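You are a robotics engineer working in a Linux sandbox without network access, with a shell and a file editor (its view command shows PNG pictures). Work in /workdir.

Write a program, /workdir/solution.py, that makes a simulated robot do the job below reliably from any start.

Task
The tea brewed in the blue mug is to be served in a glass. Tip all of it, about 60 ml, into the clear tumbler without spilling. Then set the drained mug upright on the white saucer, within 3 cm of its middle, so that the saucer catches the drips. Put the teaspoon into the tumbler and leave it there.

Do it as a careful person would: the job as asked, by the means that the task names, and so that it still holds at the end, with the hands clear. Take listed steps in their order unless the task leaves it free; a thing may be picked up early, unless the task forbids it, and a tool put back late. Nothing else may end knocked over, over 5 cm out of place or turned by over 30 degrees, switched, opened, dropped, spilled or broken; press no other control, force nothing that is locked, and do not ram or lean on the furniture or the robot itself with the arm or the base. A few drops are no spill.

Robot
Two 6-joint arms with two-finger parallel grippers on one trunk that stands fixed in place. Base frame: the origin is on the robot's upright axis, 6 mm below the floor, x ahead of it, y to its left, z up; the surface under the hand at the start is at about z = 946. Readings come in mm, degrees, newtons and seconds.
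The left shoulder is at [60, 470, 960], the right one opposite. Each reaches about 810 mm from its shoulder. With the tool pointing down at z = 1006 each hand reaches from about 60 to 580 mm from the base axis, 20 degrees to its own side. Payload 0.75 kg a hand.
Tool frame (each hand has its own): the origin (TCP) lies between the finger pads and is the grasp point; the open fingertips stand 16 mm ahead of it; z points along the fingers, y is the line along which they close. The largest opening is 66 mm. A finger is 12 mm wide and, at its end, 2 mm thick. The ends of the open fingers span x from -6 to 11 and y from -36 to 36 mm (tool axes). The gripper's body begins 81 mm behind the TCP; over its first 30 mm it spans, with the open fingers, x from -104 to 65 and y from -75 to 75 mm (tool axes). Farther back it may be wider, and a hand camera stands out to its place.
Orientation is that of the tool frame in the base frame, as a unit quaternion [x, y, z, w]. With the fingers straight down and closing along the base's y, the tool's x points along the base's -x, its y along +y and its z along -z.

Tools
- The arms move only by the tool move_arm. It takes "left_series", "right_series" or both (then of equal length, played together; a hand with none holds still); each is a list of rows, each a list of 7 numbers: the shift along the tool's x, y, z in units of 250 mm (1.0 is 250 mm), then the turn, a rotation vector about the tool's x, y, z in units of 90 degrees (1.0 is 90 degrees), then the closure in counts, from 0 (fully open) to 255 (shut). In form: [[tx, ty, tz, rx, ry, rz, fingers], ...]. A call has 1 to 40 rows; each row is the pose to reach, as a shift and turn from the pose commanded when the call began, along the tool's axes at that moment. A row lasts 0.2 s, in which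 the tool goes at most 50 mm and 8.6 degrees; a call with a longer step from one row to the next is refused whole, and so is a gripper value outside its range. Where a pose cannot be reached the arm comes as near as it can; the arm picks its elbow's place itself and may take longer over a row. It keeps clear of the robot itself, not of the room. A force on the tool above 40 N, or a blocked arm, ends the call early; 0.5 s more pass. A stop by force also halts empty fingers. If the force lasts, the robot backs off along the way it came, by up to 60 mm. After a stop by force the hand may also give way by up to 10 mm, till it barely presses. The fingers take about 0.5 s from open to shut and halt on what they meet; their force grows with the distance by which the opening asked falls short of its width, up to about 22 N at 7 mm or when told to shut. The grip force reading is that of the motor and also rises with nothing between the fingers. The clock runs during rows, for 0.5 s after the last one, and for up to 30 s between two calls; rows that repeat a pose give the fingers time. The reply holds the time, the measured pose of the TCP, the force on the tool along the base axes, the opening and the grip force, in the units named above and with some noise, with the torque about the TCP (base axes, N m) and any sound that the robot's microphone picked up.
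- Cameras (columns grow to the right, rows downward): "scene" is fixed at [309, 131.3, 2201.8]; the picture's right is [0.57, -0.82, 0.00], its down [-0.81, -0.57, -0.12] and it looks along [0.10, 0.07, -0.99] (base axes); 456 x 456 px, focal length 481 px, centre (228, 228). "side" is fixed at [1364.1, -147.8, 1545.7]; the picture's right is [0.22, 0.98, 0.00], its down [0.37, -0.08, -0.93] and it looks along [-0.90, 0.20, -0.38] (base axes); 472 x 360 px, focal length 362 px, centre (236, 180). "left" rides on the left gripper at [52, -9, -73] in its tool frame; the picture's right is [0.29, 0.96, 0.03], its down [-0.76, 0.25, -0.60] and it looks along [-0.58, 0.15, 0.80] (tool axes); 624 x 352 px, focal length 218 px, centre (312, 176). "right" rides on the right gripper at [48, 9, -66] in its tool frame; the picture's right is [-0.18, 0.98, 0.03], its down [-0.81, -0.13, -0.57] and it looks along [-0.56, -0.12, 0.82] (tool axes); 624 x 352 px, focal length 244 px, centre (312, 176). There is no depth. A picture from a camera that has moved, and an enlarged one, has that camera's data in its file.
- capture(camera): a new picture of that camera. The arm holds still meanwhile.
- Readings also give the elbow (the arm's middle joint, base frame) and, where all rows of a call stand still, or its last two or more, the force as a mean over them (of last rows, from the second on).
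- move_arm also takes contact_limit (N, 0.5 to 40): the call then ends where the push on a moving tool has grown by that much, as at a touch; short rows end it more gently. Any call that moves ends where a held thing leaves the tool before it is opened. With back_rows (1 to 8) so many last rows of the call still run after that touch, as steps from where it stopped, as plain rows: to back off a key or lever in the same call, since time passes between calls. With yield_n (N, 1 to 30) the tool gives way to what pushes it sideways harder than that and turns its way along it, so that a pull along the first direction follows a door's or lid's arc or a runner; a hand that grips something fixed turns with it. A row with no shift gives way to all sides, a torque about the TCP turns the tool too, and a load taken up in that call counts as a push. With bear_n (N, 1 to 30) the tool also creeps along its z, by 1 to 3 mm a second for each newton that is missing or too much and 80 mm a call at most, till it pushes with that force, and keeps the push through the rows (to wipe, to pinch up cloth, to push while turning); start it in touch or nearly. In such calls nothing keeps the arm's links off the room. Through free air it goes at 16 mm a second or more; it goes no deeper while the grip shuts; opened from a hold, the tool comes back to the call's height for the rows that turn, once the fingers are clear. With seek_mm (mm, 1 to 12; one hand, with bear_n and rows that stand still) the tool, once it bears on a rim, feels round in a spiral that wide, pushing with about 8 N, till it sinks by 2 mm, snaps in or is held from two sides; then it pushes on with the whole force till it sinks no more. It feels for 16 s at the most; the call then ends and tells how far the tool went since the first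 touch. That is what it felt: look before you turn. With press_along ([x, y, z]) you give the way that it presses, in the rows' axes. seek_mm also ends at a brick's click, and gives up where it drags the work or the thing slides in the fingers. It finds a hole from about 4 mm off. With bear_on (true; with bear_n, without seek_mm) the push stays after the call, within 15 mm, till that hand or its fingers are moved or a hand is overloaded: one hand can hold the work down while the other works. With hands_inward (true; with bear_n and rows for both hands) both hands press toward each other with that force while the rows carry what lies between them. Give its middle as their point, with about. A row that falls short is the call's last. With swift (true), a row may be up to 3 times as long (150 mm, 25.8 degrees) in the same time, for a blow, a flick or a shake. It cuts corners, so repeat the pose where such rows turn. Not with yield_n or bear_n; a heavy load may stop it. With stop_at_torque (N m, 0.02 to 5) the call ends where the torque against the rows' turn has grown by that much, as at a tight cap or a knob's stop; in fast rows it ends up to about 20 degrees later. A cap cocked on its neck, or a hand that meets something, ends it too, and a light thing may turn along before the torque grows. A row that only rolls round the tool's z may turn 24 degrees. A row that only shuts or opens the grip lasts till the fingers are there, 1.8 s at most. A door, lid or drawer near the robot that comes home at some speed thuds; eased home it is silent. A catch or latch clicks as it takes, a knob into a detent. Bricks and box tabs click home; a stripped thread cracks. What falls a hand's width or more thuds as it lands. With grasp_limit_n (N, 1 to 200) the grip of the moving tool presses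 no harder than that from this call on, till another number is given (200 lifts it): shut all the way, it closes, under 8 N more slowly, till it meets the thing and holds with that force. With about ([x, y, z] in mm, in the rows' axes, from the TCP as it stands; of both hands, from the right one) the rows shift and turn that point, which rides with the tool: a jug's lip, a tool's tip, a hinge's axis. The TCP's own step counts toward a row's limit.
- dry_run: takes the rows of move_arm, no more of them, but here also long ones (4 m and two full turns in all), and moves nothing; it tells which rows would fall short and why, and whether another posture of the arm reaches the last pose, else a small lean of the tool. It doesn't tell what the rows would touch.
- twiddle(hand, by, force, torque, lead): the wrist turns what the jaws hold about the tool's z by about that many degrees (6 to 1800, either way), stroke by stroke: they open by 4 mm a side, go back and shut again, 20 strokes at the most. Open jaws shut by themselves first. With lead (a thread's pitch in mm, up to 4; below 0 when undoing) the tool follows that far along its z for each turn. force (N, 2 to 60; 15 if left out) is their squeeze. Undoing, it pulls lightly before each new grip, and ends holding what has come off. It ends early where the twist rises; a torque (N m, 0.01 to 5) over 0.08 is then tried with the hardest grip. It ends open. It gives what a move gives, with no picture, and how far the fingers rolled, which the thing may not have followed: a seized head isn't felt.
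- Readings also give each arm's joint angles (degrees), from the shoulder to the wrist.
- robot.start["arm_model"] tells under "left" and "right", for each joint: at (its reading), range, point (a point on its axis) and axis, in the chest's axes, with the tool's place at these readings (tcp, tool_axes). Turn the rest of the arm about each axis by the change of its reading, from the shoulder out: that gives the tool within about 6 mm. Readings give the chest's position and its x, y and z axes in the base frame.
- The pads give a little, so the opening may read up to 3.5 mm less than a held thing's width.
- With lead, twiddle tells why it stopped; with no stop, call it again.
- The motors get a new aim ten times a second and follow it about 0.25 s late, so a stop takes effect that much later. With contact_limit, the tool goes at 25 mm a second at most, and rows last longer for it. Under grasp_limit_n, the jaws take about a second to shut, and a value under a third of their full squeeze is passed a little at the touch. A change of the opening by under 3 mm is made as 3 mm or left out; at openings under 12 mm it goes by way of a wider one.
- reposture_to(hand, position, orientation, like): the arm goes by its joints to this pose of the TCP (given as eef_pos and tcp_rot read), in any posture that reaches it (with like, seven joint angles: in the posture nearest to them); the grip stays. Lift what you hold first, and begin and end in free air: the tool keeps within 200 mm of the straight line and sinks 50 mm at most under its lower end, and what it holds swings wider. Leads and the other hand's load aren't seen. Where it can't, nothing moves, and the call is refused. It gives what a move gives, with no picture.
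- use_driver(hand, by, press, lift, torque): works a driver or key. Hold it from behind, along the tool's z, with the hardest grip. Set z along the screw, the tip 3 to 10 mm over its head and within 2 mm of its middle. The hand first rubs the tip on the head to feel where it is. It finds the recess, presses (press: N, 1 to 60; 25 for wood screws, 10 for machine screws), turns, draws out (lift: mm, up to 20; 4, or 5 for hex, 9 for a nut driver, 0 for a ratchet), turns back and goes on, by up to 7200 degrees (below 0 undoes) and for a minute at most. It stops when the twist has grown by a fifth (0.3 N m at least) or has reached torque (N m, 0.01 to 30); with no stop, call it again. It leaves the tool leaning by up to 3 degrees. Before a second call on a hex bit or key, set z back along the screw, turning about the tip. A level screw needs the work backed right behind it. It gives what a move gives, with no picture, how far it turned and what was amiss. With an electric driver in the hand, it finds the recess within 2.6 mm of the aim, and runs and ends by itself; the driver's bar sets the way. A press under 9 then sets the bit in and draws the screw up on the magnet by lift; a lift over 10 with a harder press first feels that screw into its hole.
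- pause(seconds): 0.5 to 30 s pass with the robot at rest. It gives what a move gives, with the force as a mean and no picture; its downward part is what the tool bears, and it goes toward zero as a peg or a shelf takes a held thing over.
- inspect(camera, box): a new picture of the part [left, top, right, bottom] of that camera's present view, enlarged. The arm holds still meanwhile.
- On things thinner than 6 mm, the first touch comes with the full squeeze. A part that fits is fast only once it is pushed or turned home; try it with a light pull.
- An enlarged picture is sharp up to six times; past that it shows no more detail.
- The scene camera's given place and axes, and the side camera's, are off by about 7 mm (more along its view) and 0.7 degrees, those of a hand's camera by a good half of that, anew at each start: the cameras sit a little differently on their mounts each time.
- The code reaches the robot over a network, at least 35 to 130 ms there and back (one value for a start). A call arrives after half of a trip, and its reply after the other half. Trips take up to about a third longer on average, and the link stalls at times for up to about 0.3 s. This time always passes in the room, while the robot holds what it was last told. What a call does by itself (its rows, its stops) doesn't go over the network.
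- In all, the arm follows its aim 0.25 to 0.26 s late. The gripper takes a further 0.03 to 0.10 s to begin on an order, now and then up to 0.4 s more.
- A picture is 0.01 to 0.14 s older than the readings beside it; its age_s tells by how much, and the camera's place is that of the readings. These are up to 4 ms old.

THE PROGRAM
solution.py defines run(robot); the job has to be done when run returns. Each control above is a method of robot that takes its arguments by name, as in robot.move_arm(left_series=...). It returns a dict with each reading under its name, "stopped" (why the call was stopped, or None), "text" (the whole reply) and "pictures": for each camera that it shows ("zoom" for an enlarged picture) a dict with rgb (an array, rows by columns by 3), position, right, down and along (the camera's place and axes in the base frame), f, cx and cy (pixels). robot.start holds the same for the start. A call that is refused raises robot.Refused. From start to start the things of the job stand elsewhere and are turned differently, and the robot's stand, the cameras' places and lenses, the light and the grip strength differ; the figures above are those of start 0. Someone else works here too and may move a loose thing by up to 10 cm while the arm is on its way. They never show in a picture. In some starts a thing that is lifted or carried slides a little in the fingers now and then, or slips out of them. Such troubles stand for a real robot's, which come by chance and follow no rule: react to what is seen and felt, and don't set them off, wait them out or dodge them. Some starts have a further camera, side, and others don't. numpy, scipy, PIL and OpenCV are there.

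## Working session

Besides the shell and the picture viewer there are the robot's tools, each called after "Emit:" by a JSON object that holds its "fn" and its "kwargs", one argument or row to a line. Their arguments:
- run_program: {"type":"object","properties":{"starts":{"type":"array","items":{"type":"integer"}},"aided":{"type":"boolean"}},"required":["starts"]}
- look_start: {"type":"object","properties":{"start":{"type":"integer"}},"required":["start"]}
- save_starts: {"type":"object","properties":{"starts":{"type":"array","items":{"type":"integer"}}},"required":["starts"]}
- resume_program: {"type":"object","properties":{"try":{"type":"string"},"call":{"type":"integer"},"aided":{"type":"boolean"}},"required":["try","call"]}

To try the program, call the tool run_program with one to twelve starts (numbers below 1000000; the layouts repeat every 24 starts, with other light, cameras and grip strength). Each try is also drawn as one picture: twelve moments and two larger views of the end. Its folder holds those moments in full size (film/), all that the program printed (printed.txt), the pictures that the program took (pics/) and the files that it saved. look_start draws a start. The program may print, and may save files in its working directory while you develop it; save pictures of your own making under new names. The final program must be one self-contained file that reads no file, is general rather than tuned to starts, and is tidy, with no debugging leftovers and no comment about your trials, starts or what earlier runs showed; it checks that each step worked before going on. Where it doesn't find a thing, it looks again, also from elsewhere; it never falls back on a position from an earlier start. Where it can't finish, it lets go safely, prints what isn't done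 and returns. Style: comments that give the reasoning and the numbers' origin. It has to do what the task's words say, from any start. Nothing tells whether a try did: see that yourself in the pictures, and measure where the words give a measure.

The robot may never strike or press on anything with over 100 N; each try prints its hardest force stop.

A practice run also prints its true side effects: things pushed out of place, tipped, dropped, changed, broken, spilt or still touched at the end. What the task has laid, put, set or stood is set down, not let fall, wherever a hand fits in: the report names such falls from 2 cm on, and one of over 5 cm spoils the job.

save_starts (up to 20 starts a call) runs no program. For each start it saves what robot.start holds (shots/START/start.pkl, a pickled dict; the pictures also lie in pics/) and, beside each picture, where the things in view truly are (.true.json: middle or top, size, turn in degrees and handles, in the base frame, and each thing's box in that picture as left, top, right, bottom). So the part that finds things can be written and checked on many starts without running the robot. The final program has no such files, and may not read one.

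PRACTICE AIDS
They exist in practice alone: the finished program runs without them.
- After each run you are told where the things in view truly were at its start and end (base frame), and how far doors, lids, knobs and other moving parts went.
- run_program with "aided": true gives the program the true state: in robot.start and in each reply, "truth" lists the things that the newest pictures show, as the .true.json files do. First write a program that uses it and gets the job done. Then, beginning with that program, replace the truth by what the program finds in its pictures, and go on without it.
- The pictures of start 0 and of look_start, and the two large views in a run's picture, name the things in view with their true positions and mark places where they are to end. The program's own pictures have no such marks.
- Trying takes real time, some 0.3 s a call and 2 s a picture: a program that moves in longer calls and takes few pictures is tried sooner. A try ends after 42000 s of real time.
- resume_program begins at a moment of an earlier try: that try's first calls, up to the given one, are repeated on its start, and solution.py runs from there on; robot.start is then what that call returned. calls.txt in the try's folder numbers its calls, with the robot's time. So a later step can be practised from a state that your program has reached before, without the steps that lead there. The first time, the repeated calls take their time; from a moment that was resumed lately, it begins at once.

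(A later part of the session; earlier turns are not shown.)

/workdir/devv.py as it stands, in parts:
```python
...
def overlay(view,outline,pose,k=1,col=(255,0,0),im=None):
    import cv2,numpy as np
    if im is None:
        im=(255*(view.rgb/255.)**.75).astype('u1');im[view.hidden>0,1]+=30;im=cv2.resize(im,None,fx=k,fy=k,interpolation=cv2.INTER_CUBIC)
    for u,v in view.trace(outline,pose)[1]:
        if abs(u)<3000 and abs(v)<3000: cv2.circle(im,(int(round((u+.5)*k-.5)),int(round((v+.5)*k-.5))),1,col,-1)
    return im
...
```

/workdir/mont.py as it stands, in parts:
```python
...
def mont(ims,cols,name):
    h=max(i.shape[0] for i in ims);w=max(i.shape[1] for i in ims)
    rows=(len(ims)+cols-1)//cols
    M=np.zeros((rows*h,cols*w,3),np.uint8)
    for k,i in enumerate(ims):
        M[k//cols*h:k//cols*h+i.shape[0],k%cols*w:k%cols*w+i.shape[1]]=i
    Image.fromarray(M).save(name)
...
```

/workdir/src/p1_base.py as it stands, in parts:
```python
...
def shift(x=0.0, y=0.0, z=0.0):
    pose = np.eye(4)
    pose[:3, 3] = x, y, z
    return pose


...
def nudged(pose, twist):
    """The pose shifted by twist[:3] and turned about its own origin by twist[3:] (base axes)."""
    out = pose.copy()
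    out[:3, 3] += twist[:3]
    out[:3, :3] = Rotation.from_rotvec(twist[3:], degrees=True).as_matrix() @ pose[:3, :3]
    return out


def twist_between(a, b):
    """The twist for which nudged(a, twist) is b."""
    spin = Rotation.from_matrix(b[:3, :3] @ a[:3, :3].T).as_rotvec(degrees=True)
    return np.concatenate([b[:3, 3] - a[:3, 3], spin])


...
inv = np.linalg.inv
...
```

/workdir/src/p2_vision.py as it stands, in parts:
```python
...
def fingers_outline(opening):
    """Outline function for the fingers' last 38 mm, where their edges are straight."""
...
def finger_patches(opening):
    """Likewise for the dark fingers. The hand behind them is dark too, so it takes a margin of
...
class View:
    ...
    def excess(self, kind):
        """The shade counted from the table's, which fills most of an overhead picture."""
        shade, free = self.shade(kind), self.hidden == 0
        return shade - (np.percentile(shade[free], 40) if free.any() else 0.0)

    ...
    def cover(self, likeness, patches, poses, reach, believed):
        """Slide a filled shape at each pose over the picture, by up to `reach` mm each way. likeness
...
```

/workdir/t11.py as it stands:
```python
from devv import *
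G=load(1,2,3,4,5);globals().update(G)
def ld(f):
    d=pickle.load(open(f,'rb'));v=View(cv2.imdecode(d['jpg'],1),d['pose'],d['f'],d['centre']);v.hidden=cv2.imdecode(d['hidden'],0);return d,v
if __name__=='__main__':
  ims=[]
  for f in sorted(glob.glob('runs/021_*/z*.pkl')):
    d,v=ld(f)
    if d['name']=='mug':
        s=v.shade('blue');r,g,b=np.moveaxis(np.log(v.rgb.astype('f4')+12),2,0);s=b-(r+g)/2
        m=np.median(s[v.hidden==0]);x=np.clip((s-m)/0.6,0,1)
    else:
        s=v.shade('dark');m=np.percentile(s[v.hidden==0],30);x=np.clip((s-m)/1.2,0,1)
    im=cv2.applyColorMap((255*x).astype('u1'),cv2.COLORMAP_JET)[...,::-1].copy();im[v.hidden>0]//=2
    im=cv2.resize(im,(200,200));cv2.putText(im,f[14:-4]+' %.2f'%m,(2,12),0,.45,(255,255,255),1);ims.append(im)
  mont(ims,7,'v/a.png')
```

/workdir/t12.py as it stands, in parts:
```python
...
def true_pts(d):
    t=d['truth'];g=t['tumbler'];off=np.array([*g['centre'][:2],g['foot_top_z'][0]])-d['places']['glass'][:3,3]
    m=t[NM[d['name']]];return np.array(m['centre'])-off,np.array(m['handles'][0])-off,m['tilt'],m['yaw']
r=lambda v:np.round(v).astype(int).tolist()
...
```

```bash
cd /workdir && cat src/p4_table* devhook.py rep.py lg.sh sf.py build.sh ed.py
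```

```text
# ---------------------------------------------------------------- the table, seen from above
class Table:
    """Where the things stand, as the overhead camera shows them."""

    # The part of the table that is searched: a little more than both arms reach.
    LOW, HIGH, GRAIN = (150.0, -1100.0), (950.0, 1100.0), 2.5

    def __init__(self, robot, arms):
        self.robot, self.arms = robot, arms
        self.rise = 0.0         # correction of the camera's height
        self.places, self.fits = {}, {}
        self.bare, self.others = None, []
        self.whole = self.prepared(robot.start['pictures']['scene'])

    def prepared(self, picture, fingers_of=None):
        """The picture with the arms marked as hidden, but for the fingers of one of them."""
        view = View.of(picture)
        view.pose[2, 3] += self.rise
        for arm in self.arms:
            balls = arm.balls(fingers=arm is not fingers_of)
            radii = (balls[:, 3] + 3) * view.f / view.local(balls[:, :3])[:, 2]
            for (u, v), radius in zip(view.project(balls[:, :3]), radii):
                cv2.circle(view.hidden, (int(u), int(v)), int(radius), 1, -1)
        return view

    def capture(self, camera):
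        return self.prepared(self.robot.capture(camera=camera)['pictures'][camera])

    def zoom(self, point, half, fingers_of=None):
        """A new, enlarged picture of `half` mm around a point."""
        size = np.array(self.whole.hidden.shape[::-1])
        side = int(min(2 * half * self.whole.f / self.whole.local(point)[2], size.min()))
        left, top = np.clip(self.whole.project(point) - side / 2, 0, size - side).astype(int).tolist()
        reply = self.robot.inspect(camera='scene', box=[left, top, left + side, top + side])
        return self.prepared(reply['pictures']['zoom'], fingers_of)

    def candidates(self, name, view, count=3):
        """The likeliest places of a thing in a picture of the table, best first."""
        height = {'mug': 60.0, 'glass': GLASS_H, 'saucer': SAUCER_H, 'spoon': 8.0}[name]
        view = view.from_above(self.LOW, self.HIGH, TABLE + height, self.GRAIN)
        if name in ('glass', 'saucer'):
            outline, kind, step = LOOKS[name]

            def bold(eye):
                # The glass's rim is about a pixel wide here, and blur spreads its edges.
                points, normals = outline(eye)
                return points + (0.7 * self.GRAIN if name == 'glass' else 0.0) * normals, normals

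            middle = standing(np.append(np.add(self.LOW, self.HIGH) / 2, TABLE))
            reach = np.array(view.hidden.shape[::-1]) // 2
            return [pose for _, pose in view.search((bold, kind, step / 2), [middle], reach, 1.0, count)]
        score, yaws = self.blue_patches(view) if name == 'mug' else self.spoon_shapes(view)
        found = []
        for _ in range(count):
            u, v = cv2.minMaxLoc(score)[3]
            found.append(standing(view.at_height(np.array([u, v]), TABLE + height) - height * UP, yaws[v, u]))
            cv2.circle(score, (u, v), int(90 / self.GRAIN), -9.0, -1)
        return found

    def blue_patches(self, view):
        """Nothing else on the table is as blue as the mug: 0.3 above the table in the blue shade."""
        shade, light, free = view.shade('blue'), -view.shade('dark'), view.hidden == 0
        table = np.median(shade[free & (light > np.median(light[free]))])
        blue = np.clip(shade - table - 0.3, 0, 0.5) ** 2 * free
        return cv2.GaussianBlur(blue, (0, 0), 35 / self.GRAIN), np.zeros(shade.shape)

    def spoon_shapes(self, view):
        """A spoon differs from the table along its handle and in its bowl, and has bare table all
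        round it, which a seam or an edge has not. Returns the best agreement and its yaw, per pixel."""
        behind = np.log(cv2.medianBlur(view.rgb, 31)[..., 1].astype(np.float32) + 12)
        differs = np.abs(np.log(view.rgb[..., 1].astype(np.float32) + 12) - behind)
        differs = np.clip(differs / 0.15 - 0.3, 0, 1) * (view.hidden == 0)
        u, v = np.meshgrid(*[np.arange(-38, 39) * self.GRAIN] * 2)
        scores = []
        for c, s, _ in heading(np.arange(0, 360, 4.0)):
            x, y = c * u - s * v, np.abs(s * u + c * v)
            gap = np.hypot(np.maximum(np.abs(x) - SPOON_HALF, 0), np.maximum(y - np.interp(x, *SPOON.T[:2]), 0))
            band = (gap > 6) & (gap < 20)
            parts = (((gap == 0) & (x < 23), 1), ((gap == 0) & (x >= 23), 1),
                     (band, -2), (band & (y < 6), -1))
            kernel = sum(weight * part / part.sum() for part, weight in parts)
            scores.append(cv2.filter2D(differs, -1, kernel.astype(np.float32)))
        return np.max(scores, 0), 4.0 * np.argmax(scores, 0)

    def examine(self, name, guess, reach, yaws=(0,)):
        """Look closely for a thing at the height of a guess and within `reach` mm of it."""
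        look = LOOKS[name]
        middle = self.whole.trace(look[0], guess)[0].mean(0)
        view = self.zoom(middle, 85 + reach)
        scale = view.f / view.local(middle)[2]
        start = view.search(look, [guess @ turn('z', yaw) for yaw in yaws], reach * scale, 2.0)[0][1]
        start[:3, 3] = view.at_height(view.project(start[:3, 3]), guess[2, 3])
        # A free height takes up a size that is a few percent off, and tells the camera's own height.
        fit = view.fit(look, start, [10, 10, 25, 0.01, 0.01, 10 if name in ('mug', 'spoon') else 0.01])
        seen = view.trace(look[0], fit.pose)[0].mean(0)
        fit.above = fit.pose[2, 3] - guess[2, 3]
        fit.pose[:3, 3] += view.at_height(view.project(seen), seen[2] - fit.above) - seen
        fit.view = view
        return fit

    @staticmethod
    def toward_handle(view, mug):
        """The mug's pose, turned so that its handle covers the blue that shows beside its body."""
        blue = view.shade('blue')
        blue = np.clip(blue - np.median(blue) - 0.15, -0.1, 0.3) * (view.hidden == 0)
        rims = [(MUG_R + 3) * heading(np.arange(0, 360, 10.0)) + z * UP for z in (0, MUG_H)]
        cv2.fillConvexPoly(blue, cv2.convexHull(view.project(apply(mug, np.vstack(rims))).astype(np.int32)), 0)
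        poses = mug @ turn('z', np.arange(360.0))
        covered = values_at(cv2.GaussianBlur(blue, (0, 0), 4), view.project(apply(poses, handle_line(30))))
        return poses[np.argmax(covered.sum(1))]

    def find(self, name, views):
        """Search the pictures for a thing and note its place. Returns whether it was found."""
        yaws = (-4, -2, 0, 2, 4, 176, 178, 180, 182, 184) if name == 'spoon' else (0,)
        for guess in (guess for view in views for guess in self.candidates(name, view)):
            fit = self.examine(name, guess, 80 if name == 'mug' else 30, yaws)
            if name == 'mug':
                on_saucer = 'saucer' in self.places and apart(fit.pose, self.places['saucer']) < SAUCER_R
                guess = shift(z=SAUCER_FLOOR * on_saucer) @ self.toward_handle(fit.view, fit.pose)
                fit = self.examine(name, guess, 8, range(-5, 6))
            if fit.in_view >= 0.6 and fit.support >= 0.6 and abs(fit.above) < 70:
                self.places[name], self.fits[name] = fit.pose, fit
                return True
        return False

    def confirm(self, name):
        """Make sure that nobody has moved a thing, as far as the arms leave it in view."""
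        place = self.places[name]
        fit = self.examine(name, place, 4)
        if fit.in_view > 0.4 and (fit.support < 0.35 or apart(fit.pose, place) > 7):
            raise Trouble(f'the {name} is no longer where it was')

    def level(self):
        """The rims' sizes in the picture tell how high the camera is above the table."""
        rise = -np.median([fit.above for name, fit in self.fits.items() if name != 'spoon'] or [0.0])
        for name, fit in self.fits.items():
            seen = fit.view.trace(LOOKS[name][0], fit.pose)[0].mean(0)
            sight = seen - self.whole.pose[:3, 3]
            self.places[name] = shift(*(-rise * sight[:2] / sight[2])) @ fit.pose
        self.rise += rise
        self.whole.pose[2, 3] += rise

    def chart(self):
        """Note where the table is bare, and what else stands on it. Bare table has no edges and is
        about as bright as beside the things, which floor and robot are not."""
        view = self.whole.from_above(self.LOW, self.HIGH, TABLE, self.GRAIN)
        shade = cv2.GaussianBlur(np.log(view.rgb.astype(np.float32) + 12), (0, 0), 1.0)
        edges = np.abs(shade - cv2.GaussianBlur(shade, (0, 0), 2.5)).max(2) > 0.06
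        around = view.project(apply(np.array(list(self.places.values())), 100 * heading(np.arange(0, 360, 10.0))))
        dim = shade[..., 1] < np.median(values_at(shade[..., 1], around)) - 0.4
        taken = (edges | dim | (view.hidden > 0)).astype(np.uint8)
        taken[[0, -1]] = taken[:, [0, -1]] = 1
        self.bare = view, cv2.distanceTransform(1 - taken, cv2.DIST_L2, 3) * self.GRAIN
        # Heights don't show from above. Roundish things of a cup's size are taken to be tall.
        self.others = []
        count, labels = cv2.connectedComponents(cv2.morphologyEx(taken, cv2.MORPH_CLOSE, np.ones((7, 7))))
        for label in range(1, count):
            hull = cv2.convexHull(np.argwhere(labels.T == label))
            centre, radius = cv2.minEnclosingCircle(hull)
            place = standing(view.at_height(np.array(centre), TABLE + 50))
            if (25 < radius * self.GRAIN < 85 and cv2.contourArea(hull) > 1.3 * radius ** 2
                    and all(apart(place, known) > 80 for known in self.places.values())):
                self.others.append((*place[:2, 3], radius * self.GRAIN, 110.0))

    def room(self, points):
        """How far bare table reaches around each point."""
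        view, distance = self.bare
        return values_at(distance, view.project(points))



# ======================= dev hook
import pickle as _pk, traceback as _tb, time as _tm
_L=[];_F=open('log.txt','w');_S={'clock':0,'truth':{},'n':0,'job':None,'pic':0}
def _log(*a): print(f"[{_S['n']:3d} {_S['clock']:6.1f}]",*a,file=_F,flush=True)
def _r(v,d=1): return str((np.round(v,d) if d else np.round(v).astype(int)).tolist()).replace(', ',' ').replace('-0.0','0').replace('0.0 ','0 ')
_NM={'mug':'blue mug','glass':'tumbler','saucer':'saucer','spoon':'teaspoon'}
class _Robot:
    def __init__(s,r): s._r=r;s.start=r.start;s.Refused=r.Refused;s._note(r.start)
    def _note(s,o):
        _S['clock']=o.get('clock',_S['clock'])
        for t in o.get('truth') or []:
            old=_S['truth'].get(t['name'])
            if old is None or np.abs(np.subtract(old['centre'],t['centre'])).max()>0.9:
                _S['truth'][t['name']]=t
                if t['name'] in _NM.values() or old: _log('   TRUTH',t['name'],*[str(t.get(k,'')).replace('.0','') for k in('centre','yaw','tilt','foot_top_z','handles')])
    def __getattr__(s,k):
        f=getattr(s._r,k)
        def g(**kw):
            try: o=f(**kw)
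            except Exception as e: _log('REFUSED',k,e);raise
            _S['n']+=1;s._note(o)
            tx=o.get('text','')
            if o.get('stopped'): _log('STOPPED',k,o['stopped'])
            for key in o:
                if 'sound' in key and o[key]: _log('SOUND',o[key])
            _L.append((_S['n'],k,tx[:1500]))
            return o
        return g
def _wrap(cls,name,before=None,after=None):
    f=getattr(cls,name)
    def g(self,*a,**kw):
        b=before(self,*a,**kw) if before else None
        try: o=f(self,*a,**kw)
        except Trouble as e:
            if not getattr(e,'seen',0): e.seen=1;_log('TROUBLE in',name,e)
            raise
        if after: after(self,o,b,*a,**kw)
        return o
    setattr(cls,name,g)
def _fit(view,fit,b,look,guess,sigma,slack=4.0):
    who=[f.name for f in _tb.extract_stack() if f.name not in('g','_fit','fit','<genexpr>','<dictcomp>','<listcomp>')][-2:]
    if who[-1]=='find_mount': return
    im=(255*(view.rgb/255.)**.75).astype('u1');im[view.hidden>0,1]//=2;im=np.ascontiguousarray(im)
    for u,v in view.trace(look[0],fit.pose)[1]:
        if abs(u)<3000 and abs(v)<3000: cv2.circle(im,(int(round(u)),int(round(v))),1,(255,0,0),-1)
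    if not hasattr(view,'num'): _S['pic']+=1;view.num=_S['pic']
    tag=f"{view.num} {who[0]}.{who[1]} v{fit.in_view:.2f} s{fit.support:.2f}"
    cv2.putText(im,tag,(4,20),0,.7,(0,255,0),2);cv2.imwrite(f'f{view.num:03d}.jpg',im[...,::-1])
    _log('  fit',tag,look[1],_r(twist_between(guess,fit.pose)))
_wrap(View,'fit',None,_fit)
_wrap(Arm,'learn',lambda s,*a:s.pose,lambda s,o,b,expect,fit,view,sigma:_log('  learn',s.side,'d',_r(twist_between(b,s.pose)),'res',_r(twist_between(expect(s.error),fit.pose)),'slip',_r(s.error[9:]) if s.cargo.size else '','sc',_r(s.scatter())))
_wrap(Arm,'follow',None,lambda s,o,b,path,touching=False:_log(' move',s.side[0],len(path),'at',_r(s.pose[:3,3],0),'off',_r(twist_between(path[-1],s.pose)),'q',_r(s.q,0),'w',s.width,'T' if touching else ''))
_wrap(Arm,'swing_to',None,lambda s,o,b,pose,br:_log(' swing',s.side[0],'at',_r(s.pose[:3,3],0),'off',_r(twist_between(pose,s.pose)),'q',_r(s.q,0)))
_wrap(Arm,'set_opening',None,lambda s,o,b,w:_log(' open',w,s.width))
def _view(s,v,b):
    j=_S['job'];_pk.dump(dict(rgb=v.rgb,pose=v.pose,f=v.f,centre=v.centre,hidden=v.hidden,mount=s.mount,tool=s.pose,places=dict(j.table.places),grip=j.hands.hold and j.hands.hold.grip.tool,truth=dict(_S['truth']),width=s.width),open(f"h{_S['pic']+1:03d}.pkl",'wb'))
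_wrap(Arm,'view',None,_view)
_wrap(Table,'find',None,lambda s,o,b,name,*a:_log('find',name,o and (_r(s.places[name][:3,3]),_r(bearing(s.places[name][:3,0])),'above',_r(s.fits[name].above))))
_wrap(Table,'level',None,lambda s,o,b:_log('level',_r(s.rise),{k:_r(p[:2,3]) for k,p in s.places.items()}))
_wrap(Table,'confirm')
def _hd(h): return h and f"{h.arm.side} {h.branch} {h.grip.name} p{_r(h.grip.tool[:3,3],0)} z{_r(h.grip.tool[:3,2],2)} x{_r(h.grip.tool[:3,0],2)} serves={h.grip.serves}"
_wrap(Planner,'best_hold',None,lambda s,o,b,*a,**k:_log('best_hold',_r(o[0],2),_hd(o[1])))
def _car(j,*a,**k):
    if not j.hold: return
    P=j.carried();n=j.hold.grip.name;pt=(P@(shift(73,0,55) if n=='mug' else shift(0,0,7)))[:3,3];s=''
    t=_S['truth'].get(_NM[n]);g=_S['truth'].get('tumbler')
    if t and g:
        off=np.array([*g['centre'][:2],g['foot_top_z'][0]])-j.table.places['glass'][:3,3]
        try:
            tp=t['centre']
            if n=='mug':
                h=t['handles'];h=h[0] if isinstance(h,list) and not np.isscalar(h[0]) else h
                tp=h if not isinstance(h,dict) else [v for v in h.values() if isinstance(v,list) and len(v)==3][0]
            s=f'TRUE-BELIEF {_r(np.array(tp)-off-pt)}'
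        except Exception as e: s=repr(e)
    _log('  held',n,_r(pt),'tilt',_r(tilt_of(P)),'yaw',_r(bearing(P[:3,0])),s)
for _n in('carry','sight_mug','sight_fingers'): _wrap(Hands,_n,None,_car)
for _c in(Job,Hands):
  for _n in [k for k in vars(_c) if k in('take','pour','stand_on_saucer','put_in_glass','set_down','let_go','recover','survey','lift','put_aside','advance','leave')]:
    _wrap(_c,_n,(lambda n:lambda j,*a,**k:(isinstance(j,Job) and _S.update(job=j),_log('==',n)))(_n))
def _zoom(s,v,b,*a,**k):
    j=_S['job'];H=j.hands.hold
    if H and len(a)>2: _pk.dump(dict(jpg=cv2.imencode('.jpg',v.rgb,[1,95])[1],pose=v.pose,f=v.f,centre=v.centre,hidden=cv2.imencode('.png',v.hidden)[1],tool=H.arm.pose,carried=j.hands.carried(),name=H.grip.name,places=dict(s.places),truth=dict(_S['truth']),width=H.arm.width),open(f"z{_S['pic']+1:03d}.pkl",'wb'))
_wrap(Table,'zoom',None,_zoom)
def _fw(name):
    f=globals()[name]
    def g(*a):
        o=f(*a);_log('CHECK',name,o);return o
    globals()[name]=g
_fw('tea_shows');_fw('spoon_shows')
def _sv(j,o,b):
    for k in('mug','glass'):
        if k in j.table.fits and k not in j.unseen: _log('  tea in',k);tea_shows(j.table.fits[k].view,j.table.fits[k].pose)
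_wrap(Job,'survey',None,_sv)
_wrap(Hands,'plan',None,lambda s,o,b,g:_log('plan',_r(o.cost,2),o.righting,o.way and (len(o.way),_r(o.path[-1][:3,3],0))))
_run=run
def run(robot):
    try: _run(_Robot(robot))
    except Exception: _log(_tb.format_exc());print(_tb.format_exc()[-400:])
    _log('END');print('clock',_S['clock'],'calls',_S['n']);_pk.dump(_L,open('texts.pkl','wb'))
import sys,glob,re,os
# rep.py RUNPREFIX : short event list per run
for d in sorted(glob.glob(f'runs/{sys.argv[1]}*'),key=os.path.getmtime):
    print('#####',d)
    ev=[]
    for l in open(d+'/log.txt'):
        t=l[13:].strip();n=l[1:4].strip()
        if t.startswith('== ') and t[3:] not in('advance','lift','let_go','set_down'): ev.append(t[3:8]+n)
        elif t.startswith('best_hold'): ev.append('<'+' '.join(t.split()[1:4])+'>')
        elif t.startswith('plan'): ev.append('{'+' '.join(t.split()[1:3])+'}')
        elif t.startswith(('TROUBLE','STOPPED','REFUSED','SOUND')): ev.append('\n  !'+n+' '+t[:150]+'\n')
        elif t.startswith('CHECK spoon') or t.startswith('CHECK') and 'tea in' not in prev: ev.append(t.split()[1][:3]+'=%.2f'%float(t.split()[2]))
        elif t.startswith('find') and 'False' in t: ev.append('NOTFOUND:'+t.split()[1])
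        elif t.startswith('held') and 'BELIEF' in t:
            v=[float(x) for x in re.findall(r'BELIEF \[(.*?)\]',t)[0].split()]
            if max(map(abs,v))>8: ev.append(f'(off{n}{[round(x) for x in v]})')
        elif 'Error' in l: ev.append('\n'+l)
        prev=t
    print(' '.join(ev))
#!/bin/sh
# lg.sh RUN FROM TO [grep -v pattern]
awk -v a=$2 -v b=$3 '{n=substr($0,2,3)+0} n>=a&&n<=b' $(ls -d runs/*$1 | tail -1)/log.txt | grep -v -E "${4:-tea in|CHECK tea|find\.|confirm\.}" | sed -E 's/^\[ *([0-9]+) +[0-9.]+\]/\1/' | cut -c1-150
import sys,glob,cv2,numpy as np
from mont import mont
# sf.py cols width run:n,n,n run:n ...
cols=int(sys.argv[1]);W=int(sys.argv[2]);ims=[]
for a in sys.argv[3:]:
    r,ns=a.split(':');d=sorted(glob.glob(f'runs/*{r}'))[-1]
    for n in ns.split(','):
        im=cv2.imread(f'{d}/f{int(n):03d}.jpg' if n.isdigit() else glob.glob(f'{d}/{n}')[0])[...,::-1];k=min(W/im.shape[1],0.75*W/im.shape[0])
        ims.append(cv2.resize(im,None,fx=k,fy=k,interpolation=cv2.INTER_AREA))
mont(ims,cols,'v/a.png')
#!/bin/sh
cd /workdir; cat src/p[1-9]_*.py > solution.py
[ "$1" = dev ] && cat devhook.py >> solution.py
python3 -c "import ast;ast.parse(open('/workdir/solution.py').read())"; wc -l solution.py
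def sub(p,a,b):
    import glob
    p=glob.glob(f'src/p{p}_*')[0] if isinstance(p,int) else p
    s=open(p).read();assert s.count(a)==1,(p,s.count(a),a);open(p,'w').write(s.replace(a,b))
def span(p,a,z,b):
    import glob
    p=glob.glob(f'src/p{p}_*')[0] if isinstance(p,int) else p
    s=open(p).read();assert s.count(a)==1,(p,s.count(a),a);i=s.index(a);j=s.index(z,i+1) if z else len(s);open(p,'w').write(s[:i]+b+s[j:])
```

```bash
cd /workdir && ./lg.sh 022_start4 68 125 | cut -c1-170; ls runs/022_start4 | head -80 | tr '\n' ' '
```

```text
68  swing l at [299 471 1158] off [-0.9 0.2 0.5 0.5 -0.6 0.3] q [-2 -20 90 2 112 3]
68 == survey
70 find saucer ('[570.5 472.0 940.0]', '0.0', 'above', '-0.9')
71 find glass ('[494.2 706.9 940.0]', '0', 'above', '9.3')
73 find mug ('[572.7 473.9 946.0]', '-65.4', 'above', '3.0')
74 find spoon ('[345.2 845.6 940.0]', '-82.7', 'above', '3.6')
74 == advance
74 best_hold 3.27 left 1 spoon p[-11 -3 19] z[0.47 0.21 -0.86] x[-0.88 0.11 -0.46] serves=True
74 best_hold 1.61 left 1 spoon p[-5 -2 18] z[0 0.24 -0.97] x[-1.0 0 0] serves=True
74 == take
75  swing l at [280 762 1179] off [1.0 1.0 -1.2 -0.3 0.2 0.3] q [68 5 65 -32 115 121]
76  move l 9 at [301 822 1076] off [-1.0 -1.3 -0.2 -0.8 0.2 0.0] q [68 15 71 -30 102 131] w 66.0 
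78   fit 34 approach.sight_ahead v0.31 s0.65 detail [-2.5 0 -2.6 -0.9 0.2 1.7]
78   learn left d [0.4 -1.8 5.7 1.4 -1.6 -2.9] res [6.6 -3.5 -7.1 0.5 -1.4 -1.3] slip  sc 6.3
79  move l 5 at [314 854 1028] off [0.1 0.9 1.5 -0.3 -0.2 -0.1] q [68 22 70 -29 96 131] w 66.0 
81   fit 36 approach.sight_ahead v0.74 s0.73 detail [-2.4 3.0 2.6 -1.3 1.4 -0.3]
81   learn left d [0 -2.4 -4.6 0.3 -0.7 -0.9] res [-0.4 0.7 0.5 -1.0 0.7 -1.1] slip  sc 3.8
82  open 28.0 27.9
83  move l 3 at [321 867 999] off [0.4 -0.9 1.1 -0.5 -0.1 -0.4] q [68 27 68 -29 95 131] w 27.9 
85   fit 38 approach.sight_ahead v0.70 s0.75 detail [0.4 0.8 0 1.1 0.2 1.5]
85   learn left d [-1.5 -0.1 2.4 0.2 -0.1 0.0] res [1.5 -1.4 -1.5 1.3 0.1 1.6] slip  sc 3.1
86  move l 2 at [327 863 985] off [-0.3 0.1 -0.5 -0.5 0.1 0] q [67 27 70 -28 92 131] w 27.9 
88   fit 40 approach.sight_ahead v0.75 s0.73 detail [0.7 1.1 0 1.1 -0.8 1.4]
88   learn left d [-1.0 0.8 0.3 -0.1 -0.1 -0.1] res [1.7 -1.8 -1.1 1.1 -0.9 1.4] slip  sc 2.5
89  move l 3 at [339 855 970] off [-1.3 -0.1 -1.3 -0.8 0.2 -0.2] q [65 27 73 -29 89 131] w 27.9 
90  move l 1 at [341 855 972] off [1.0 -0.1 0.2 -0.3 0.1 -0.2] q [65 27 73 -29 88 130] w 27.9 
91  move l 2 at [340 854 970] off [0.4 -0.3 2.8 -0.2 0.2 -0.2] q [65 27 74 -29 88 131] w 27.9 T
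92  move l 3 at [340 854 964] off [-0.2 -1.1 1.0 -0.4 -0.1 -0.2] q [65 27 75 -29 87 131] w 27.9 T
93  move l 3 at [340 854 964] off [-0.2 -0.8 4.8 -0.5 -0.2 0.0] q [65 27 75 -29 87 131] w 27.9 T
94  move l 4 at [340 854 964] off [0.1 -0.3 8.8 -0.7 -0.6 0.3] q [65 27 75 -29 87 131] w 28.5 T
96    TRUTH teaspoon [345, 845, 954] -82 13 [943, 965] [[342, 864, 954]]
96  open 16.0 16.1
97  move l 2 at [341 855 963] off [0.9 -0.2 2.1 -0.6 -0.6 0.1] q [65 27 75 -29 87 131] w 16.5 T
98  move l 3 at [341 855 963] off [0.9 -0.1 5.6 -0.5 -0.7 0] q [65 27 75 -29 87 132] w 16.2 T
100    TRUTH teaspoon [346, 845, 958] -67 75 [937, 979] [[338, 862, 957]]
100  open 0.0 2.0
101 == lift
102    TRUTH teaspoon [348, 849, 1001] -67 75 [981, 1021] [[340, 867, 1000]]
102  move l 6 at [343 859 1003] off [1.8 2.2 -1.7 0 -0.4 -0.2] q [65 27 67 -29 93 128] w 2.0 
102   held spoon [351.2 850.6 990.4] tilt 0.4 yaw -57.9 TRUE-BELIEF [-1.0 0.3 3.6]
102 plan 2.1 1.0 (2, '[499 724 1019]')
104    TRUTH teaspoon [491, 713, 1145] -143 95 [1074, 1217] [[494, 716, 1164]]
104  move l 25 at [490 706 1148] off [-1.0 0.5 -0.5 -0.1 0.1 0.2] q [14 1 86 45 59 119] w 2.0 
104   held spoon [495.4 715.8 1135.5] tilt 81.9 yaw -105.4 TRUE-BELIEF [-2.2 -0.9 2.5]
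104 == put_in_glass
105    TRUTH teaspoon [492, 713, 1146] -144 95 [1075, 1218] [[495, 716, 1165]]
105  move l 1 at [491 706 1149] off [0.1 0.6 0 0.1 0 0.1] q [14 1 86 45 59 119] w 2.0 
105   held spoon [496.5 715.9 1136.0] tilt 82.1 yaw -104.8 TRUE-BELIEF [-2.3 -1.1 3.0]
106   learn left d [7.6 18.9 22.6 4.1 1.0 0.6] res [3.9 13.2 -3.0 -4.2 -0.7 -8.6] slip [0 0 0 0 0 0.0] sc 6.9
106   held spoon [503.8 735.8 1159.2] tilt 85.9 yaw -129.5 TRUE-BELIEF [-9.6 -20.9 -20.2]
108    TRUTH tumbler [489, 702, 993] 11 0 [947, 1039] 
108    TRUTH teaspoon [480, 695, 1091] -132 92 [1020, 1163] [[483, 698, 1110]]
108  move l 7 at [489 706 1116] off [-2.0 0.6 2.5 0.5 0 0] q [13 -2 98 47 53 111] w 2.0 
108   held spoon [494.4 716.0 1103.6] tilt 82.4 yaw -106.3 TRUE-BELIEF [-9.3 -16.1 -19.6]
109   learn left d [-2.1 14.3 10.9 1.3 0.4 1.6] res [-2.0 14.5 8.7 -1.3 -0.3 -9.6] slip [0 0 0 0 0 0.0] sc 6.7
109   held spoon [492.0 730.7 1114.6] tilt 83.6 yaw -111.1 TRUE-BELIEF [-6.8 -30.8 -30.6]
111    TRUTH tumbler [480, 684, 993] 15 0 [947, 1039] 
111    TRUTH teaspoon [486, 684, 1024] -117 87 [954, 1094] [[489, 691, 1042]]
111  move l 18 at [494 713 1058] off [2.0 3.0 21.7 2.3 -2.2 -0.5] q [16 1 103 36 45 113] w 2.0 
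111   held spoon [499.6 720.8 1043.3] tilt 72.8 yaw -100.6 TRUE-BELIEF [0.6 -13.9 -26.3]
111 == let_go
112    TRUTH tumbler [479, 683, 994] 14 2 [947, 1041] 
112    TRUTH teaspoon [486, 693, 1015] -117 56 [952, 1078] [[491, 703, 1031]]
112  open 18.0 15.3
113    TRUTH tumbler [479, 683, 993] 14 0 [947, 1039] 
113    TRUTH teaspoon [485, 694, 1014] -117 54 [952, 1076] [[491, 704, 1029]]
113  move l 8 at [474 685 1088] off [-1.5 -1.9 -1.1 0.1 -0.7 0.0] q [12 -5 105 35 50 113] w 17.9 
114  open 0.0 0.0
115  move l 3 at [469 681 1110] off [-2.4 0.1 0.6 0.6 -0.7 0.1] q [11 -7 103 34 54 115] w 0.0 
116  move l 6 at [474 678 1177] off [2.0 -2.1 -2.8 0 -0.3 -0.3] q [11 -5 88 29 65 124] w 0.0 
117  open 66.0 65.7
118  swing l at [298 471 1158] off [-1.1 0.3 0.4 0.2 -0.3 -0.1] q [-6 -23 96 -2 109 -4]
118 == survey
120 find saucer ('[570.5 472.0 940.0]', '0.0', 'above', '-0.9')
121 find glass ('[480.7 684.3 940.0]', '0', 'above', '9.1')
123 find mug ('[572.7 473.9 946.0]', '-65.3', 'above', '3.4')
123 CHECK spoon_shows 0.6
123 == leave
123 END
calls.txt f001.jpg f002.jpg f003.jpg f004.jpg f005.jpg f006.jpg f007.jpg f008.jpg f009.jpg f010.jpg f011.jpg f012.jpg f013.jpg f014.jpg f015.jpg f016.jpg f017.jpg f018.jpg f019.jpg f020.jpg f021.jpg f022.jpg f023.jpg f024.jpg f025.jpg f026.jpg f027.jpg f028.jpg f029.jpg f030.jpg f031.jpg f032.jpg f033.jpg f034.jpg f035.jpg f036.jpg f037.jpg f038.jpg f039.jpg f040.jpg f041.jpg f042.jpg f043.jpg f044.jpg f045.jpg f046.jpg f047.jpg film film.png h006.pkl h008.pkl h010.pkl h012.pkl h033.pkl h035.pkl h037.pkl h039.pkl log.txt pics printed.txt solution.py texts.pkl z014.pkl z016.pkl z018.pkl z020.pkl z022.pkl z024.pkl z026.pkl z042.pkl z043.pkl 
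```

```bash
cd /workdir && cat devv.py | head -40; cat t12.py; cat mont.py; ./lg.sh 022_start0 176 190 | cut -c1-170
```

```text
import pickle,glob,json,time,sys
from mont import mont
def load(*parts):
    g={};exec(compile(''.join(open(f).read() for p in parts for f in glob.glob(f'src/p{p}_*.py')),'cat','exec'),g);return g
def overlay(view,outline,pose,k=1,col=(255,0,0),im=None):
    import cv2,numpy as np
    if im is None:
        im=(255*(view.rgb/255.)**.75).astype('u1');im[view.hidden>0,1]+=30;im=cv2.resize(im,None,fx=k,fy=k,interpolation=cv2.INTER_CUBIC)
    for u,v in view.trace(outline,pose)[1]:
        if abs(u)<3000 and abs(v)<3000: cv2.circle(im,(int(round((u+.5)*k-.5)),int(round((v+.5)*k-.5))),1,col,-1)
    return im
NM={'mug':'blue mug','glass':'tumbler','saucer':'saucer','spoon':'teaspoon'}
def truth(s): return {t['name']:t for t in json.load(open(f'shots/{s}/pics/000_scene.true.json'))['things']}
def tpose(g,T,n):
    import numpy as np
    t=T[NM[n]];c=np.array(t['centre']);c[2]=t['foot_top_z'][0]
    if n=='mug': c-=19*g['heading'](t['yaw'])
    return g['standing'](c,t['yaw'])
def pic(path):
    import cv2
    d=json.load(open(path[:-4]+'.json'));d['rgb']=cv2.imread(path)[...,::-1].copy();return d
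from t11 import *
def mugfit(view,pose,tcp):
    blue,dark=view.shade('blue'),view.shade('dark')
    blue,dark=blue-np.median(blue[view.hidden==0]),dark-np.median(dark[view.hidden==0])
    likeness=np.clip((blue-0.22)/0.12,-1,1)*((dark<0.6)|(np.abs(blue-0.25)>0.22))
    grip=inv(pose)@tcp
    for reach,grid in ((20,itertools.product(range(-24,25,8),range(-16,17,8),(-10,0,10))),(6,itertools.product((-4,0,4),(-4,0,4),(-8,-4,0,4,8))),(4,itertools.product((-2,0,2),repeat=3))):
        at=shift(*grip[:3,3])
        sc,pose=view.cover(likeness,mug_patches,[pose@nudged(at,np.array([0,0,0,*s]))@inv(at) for s in grid],reach)
    rim=shift(z=MUG_H)
    fit=view.fit(counted_from(rim,LOOKS['mug']),pose@rim,[5,5,5,2,2,3],3)
    return sc,pose,fit.pose@inv(rim),fit
def true_pts(d):
    t=d['truth'];g=t['tumbler'];off=np.array([*g['centre'][:2],g['foot_top_z'][0]])-d['places']['glass'][:3,3]
    m=t[NM[d['name']]];return np.array(m['centre'])-off,np.array(m['handles'][0])-off,m['tilt'],m['yaw']
r=lambda v:np.round(v).astype(int).tolist()
if __name__=='__main__':
  ims=[]
  for f in sorted(glob.glob(f'runs/{sys.argv[1]}*/z*.pkl')):
    d,v=ld(f);c,h,tilt,yaw=true_pts(d);t0=time.time()
    if d['name']=='mug':
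        sc,p0,p1,fit=mugfit(v,d['carried'],d['tool'])
        print(f[14:-4],'sc%.2f v%.2f s%.2f'%(sc,fit.in_view,fit.support),'true',tilt,yaw,*['| %d %d %s'%(tilt_of(p),bearing(p[:3,0]),r(c-(p@shift(19,0,47.5))[:3,3])) for p in(p0,p1)],'%.1fs'%(time.time()-t0))
        im=overlay(v,mug_outline,p0,1,(0,255,0));im=overlay(v,mug_outline,p1,1,im=im)
    else:
        dark=v.shade('dark');dark=dark-np.percentile(dark[v.hidden==0],30)
        sc,p=v.cover(np.clip((dark-0.7)/0.15,-1,1),finger_patches(d['width']),[nudged(d['tool'],np.array([0,0,0,0,0,a])) for a in range(-8,9,2)],35)
        sp=p@inv(d['tool'])@d['carried']
        print(f[14:-4],'FING sc%.2f'%sc,r(twist_between(d['tool'],p)),r(c-(d['carried']@shift(z=7))[:3,3]),r(c-(sp@shift(z=7))[:3,3]))
        im=overlay(v,fingers_outline(d['width']),p)
    im=cv2.resize(im,(280,280),interpolation=cv2.INTER_AREA);cv2.putText(im,f[14:-4],(2,12),0,.45,(255,255,255),1);ims.append(im[20:-20,20:-20])
  mont(ims,6,'v/a.png')
import pickle,numpy as np,cv2,sys
from PIL import Image
def mont(ims,cols,name):
    h=max(i.shape[0] for i in ims);w=max(i.shape[1] for i in ims)
    rows=(len(ims)+cols-1)//cols
    M=np.zeros((rows*h,cols*w,3),np.uint8)
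    for k,i in enumerate(ims):
        M[k//cols*h:k//cols*h+i.shape[0],k%cols*w:k%cols*w+i.shape[1]]=i
    Image.fromarray(M).save(name)
if __name__=='__main__':
  for b in range(2):
    ims=[]
    for s in range(b*12,b*12+12):
        d=pickle.load(open(f'shots/{s}/start.pkl','rb'))
        i=d['pictures']['scene']['rgb'].copy();cv2.putText(i,str(s),(5,20),0,0.7,(255,0,0),2);ims.append(i)
    mont(ims,4,f'v/scene{b}.png')
176    TRUTH teaspoon [586, 551, 957] -82 74 [937, 978] [[583, 570, 956]]
176  open 0.0 1.9
177 == lift
178    TRUTH teaspoon [587, 555, 1002] -82 74 [983, 1021] [[584, 574, 1001]]
178  move l 6 at [583 568 1004] off [1.8 0.9 0.1 0 -0.2 0.1] q [27 31 66 -47 82 110] w 1.9 
178   held spoon [589.9 555.3 992.2] tilt 0.2 yaw -72.6 TRUE-BELIEF [-3.8 -0.9 3.8]
178 plan 1.41 1.0 (2, '[558 260 1019]')
180    TRUTH teaspoon [551, 262, 1136] 150 96 [1065, 1208] [[555, 260, 1155]]
180  move l 26 at [542 258 1152] off [2.3 0.6 0 -0.6 -0.4 0.1] q [-29 12 65 17 69 146] w 1.9 
180   held spoon [551.8 258.1 1136.2] tilt 82.2 yaw -159.7 TRUE-BELIEF [-1.8 3.3 -6.2]
180 == put_in_glass
181    TRUTH teaspoon [549, 262, 1134] 148 97 [1063, 1206] [[552, 260, 1153]]
181  move l 1 at [539 259 1150] off [-0.3 0.8 -2.2 0.1 0 -0.1] q [-29 12 66 17 69 146] w 1.9 
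181   held spoon [549.2 258.5 1133.9] tilt 82.0 yaw -165.6 TRUE-BELIEF [-1.1 2.9 -5.9]
182    TRUTH teaspoon [548, 262, 1135] 148 97 [1063, 1206] [[552, 260, 1153]]
182   learn left d [13.7 28.7 5.8 2.8 -0.5 2.7] res [4.4 6.0 -1.4 -2.8 0.6 -6.7] slip [0 0 0 0 0 0.0] sc 6.0
182   held spoon [563.1 288.4 1139.8] tilt 83.3 yaw 176.3 TRUE-BELIEF [-16.0 -27.0 -10.8]
184    TRUTH teaspoon [533, 234, 1098] 155 94 [1027, 1170] [[537, 233, 1117]]
184  move l 6 at [539 260 1120] off [-0.4 1.8 2.9 0.3 -0.2 0.0] q [-32 10 75 17 62 142] w 1.9 
184   held spoon [549.1 259.5 1104.0] tilt 82.3 yaw -166.7 TRUE-BELIEF [-17.1 -26.1 -12.0]
185   learn left d [7.4 2.0 3.3 0.5 -0.4 0.5] res [9.1 2.2 -1.3 -0.5 0.4 -6.5] slip [0 0 0 0 0 0.0] sc 6.2
185   held spoon [556.6 261.7 1107.3] tilt 82.8 yaw -169.1 TRUE-BELIEF [-24.6 -28.4 -15.3]
186    TRUTH tumbler [541, 256, 992] 122 0 [946, 1038] 
187    TRUTH tumbler [525, 247, 992] 126 0 [946, 1038] 
187    TRUTH teaspoon [529, 232, 1024] 175 90 [953, 1094] [[536, 231, 1042]]
187  move l 16 at [546 259 1048] off [1.0 -0.3 9.5 -0.1 -1.6 -0.1] q [-29 14 80 6 59 146] w 1.9 
187   held spoon [553.0 257.9 1030.8] tilt 71.6 yaw -163.7 TRUE-BELIEF [-7.9 -17.5 -12.8]
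187 == let_go
188    TRUTH teaspoon [539, 244, 1013] -173 54 [952, 1074] [[550, 246, 1029]]
188  open 18.0 18.0
189  move l 9 at [523 260 1088] off [-0.1 -1.4 0.7 -0.4 -0.1 0.1] q [-30 9 79 6 65 146] w 18.0 
190  open 0.0 0.0
```

```bash
cd /workdir && head -12 t11.py; cat > t13.py <<'E'
from t11 import *
from t12 import true_pts,r
ims=[]
for f in sorted(sum([glob.glob(f'runs/{a}*/z*.pkl') for a in sys.argv[1:]],[])):
    d,v=ld(f)
    if d['name']!='spoon': continue
    c,h,tilt,yaw=true_pts(d)
    L=np.clip((v.excess('dark')-0.7)/0.15,-1,1)
    sc,p=v.cover(L,finger_patches(d['width']),[nudged(d['tool'],np.array([0,0,0,0,0,a])) for a in range(-8,9,2)],35,d['tool'])
    sp=p@inv(d['tool'])@d['carried']
    print(f[5:-4],'sc%.2f'%sc,r(twist_between(d['tool'],p)),'before',r(c-(d['carried']@shift(z=7))[:3,3]),'after',r(c-(sp@shift(z=7))[:3,3]))
    im=overlay(v,fingers_outline(d['width']),p);im=overlay(v,fingers_outline(d['width']),d['tool'],col=(0,255,0),im=im)
    im=cv2.resize(im,(330,330),interpolation=cv2.INTER_AREA);cv2.putText(im,f[5:-4],(2,12),0,.45,(255,255,255),1);ims.append(im)
mont(ims,5,'v/a.png')
E
python3 t13.py 021 022
```

```text
from devv import *
G=load(1,2,3,4,5);globals().update(G)
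def ld(f):
    d=pickle.load(open(f,'rb'));v=View(cv2.imdecode(d['jpg'],1),d['pose'],d['f'],d['centre']);v.hidden=cv2.imdecode(d['hidden'],0);return d,v
if __name__=='__main__':
  ims=[]
  for f in sorted(glob.glob('runs/021_*/z*.pkl')):
    d,v=ld(f)
    if d['name']=='mug':
        s=v.shade('blue');r,g,b=np.moveaxis(np.log(v.rgb.astype('f4')+12),2,0);s=b-(r+g)/2
        m=np.median(s[v.hidden==0]);x=np.clip((s-m)/0.6,0,1)
    else:
021_start11/z042 sc0.70 [6, 0, -2, 0, 0, 2] before [3, 1, 4] after [-3, 0, 6]
021_start11/z044 sc0.69 [5, 0, -2, 0, 0, 0] before [3, 1, 4] after [-2, 1, 6]
021_start3/z079 sc0.78 [2, -4, 1, 0, 0, -4] before [-5, -1, 3] after [-7, 3, 2]
021_start3/z081 sc0.79 [8, -28, 3, 0, 0, -6] before [2, -25, 6] after [-6, 4, 4]
022_start0/z070 sc3.82 [18, 35, 4, 0, 0, -4] before [-2, 3, -5] after [-20, -31, -9]
022_start0/z071 sc3.84 [16, 4, 2, 0, 0, -6] before [-17, -26, -12] after [-33, -29, -14]
022_start1/z072 sc0.90 [3, 4, 1, 0, 0, -6] before [-5, 5, 0] after [-8, 1, 0]
022_start1/z073 sc0.85 [4, 1, 0, 0, 0, -2] before [-8, 1, -1] after [-11, 0, -1]
022_start2/z055 sc0.74 [-4, -10, 1, 0, 0, 2] before [-6, -5, -4] after [-2, 5, -5]
022_start2/z056 sc0.75 [-2, -5, 0, 0, 0, -2] before [-2, 0, -2] after [0, 5, -2]
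022_start4/z042 sc1.25 [12, 32, 20, 0, 0, -8] before [-2, -1, 3] after [-15, -32, -17]
022_start4/z043 sc1.23 [-4, 29, 20, 0, 0, -8] before [-9, -16, -20] after [-6, -44, -39]
022_start6/z066 sc0.67 [-5, 2, -1, 0, 0, 6] before [-1, -3, 11] after [5, -5, 11]
022_start6/z067 sc0.67 [3, -6, 1, 0, 0, 4] before [3, -5, 11] after [0, 1, 10]
```

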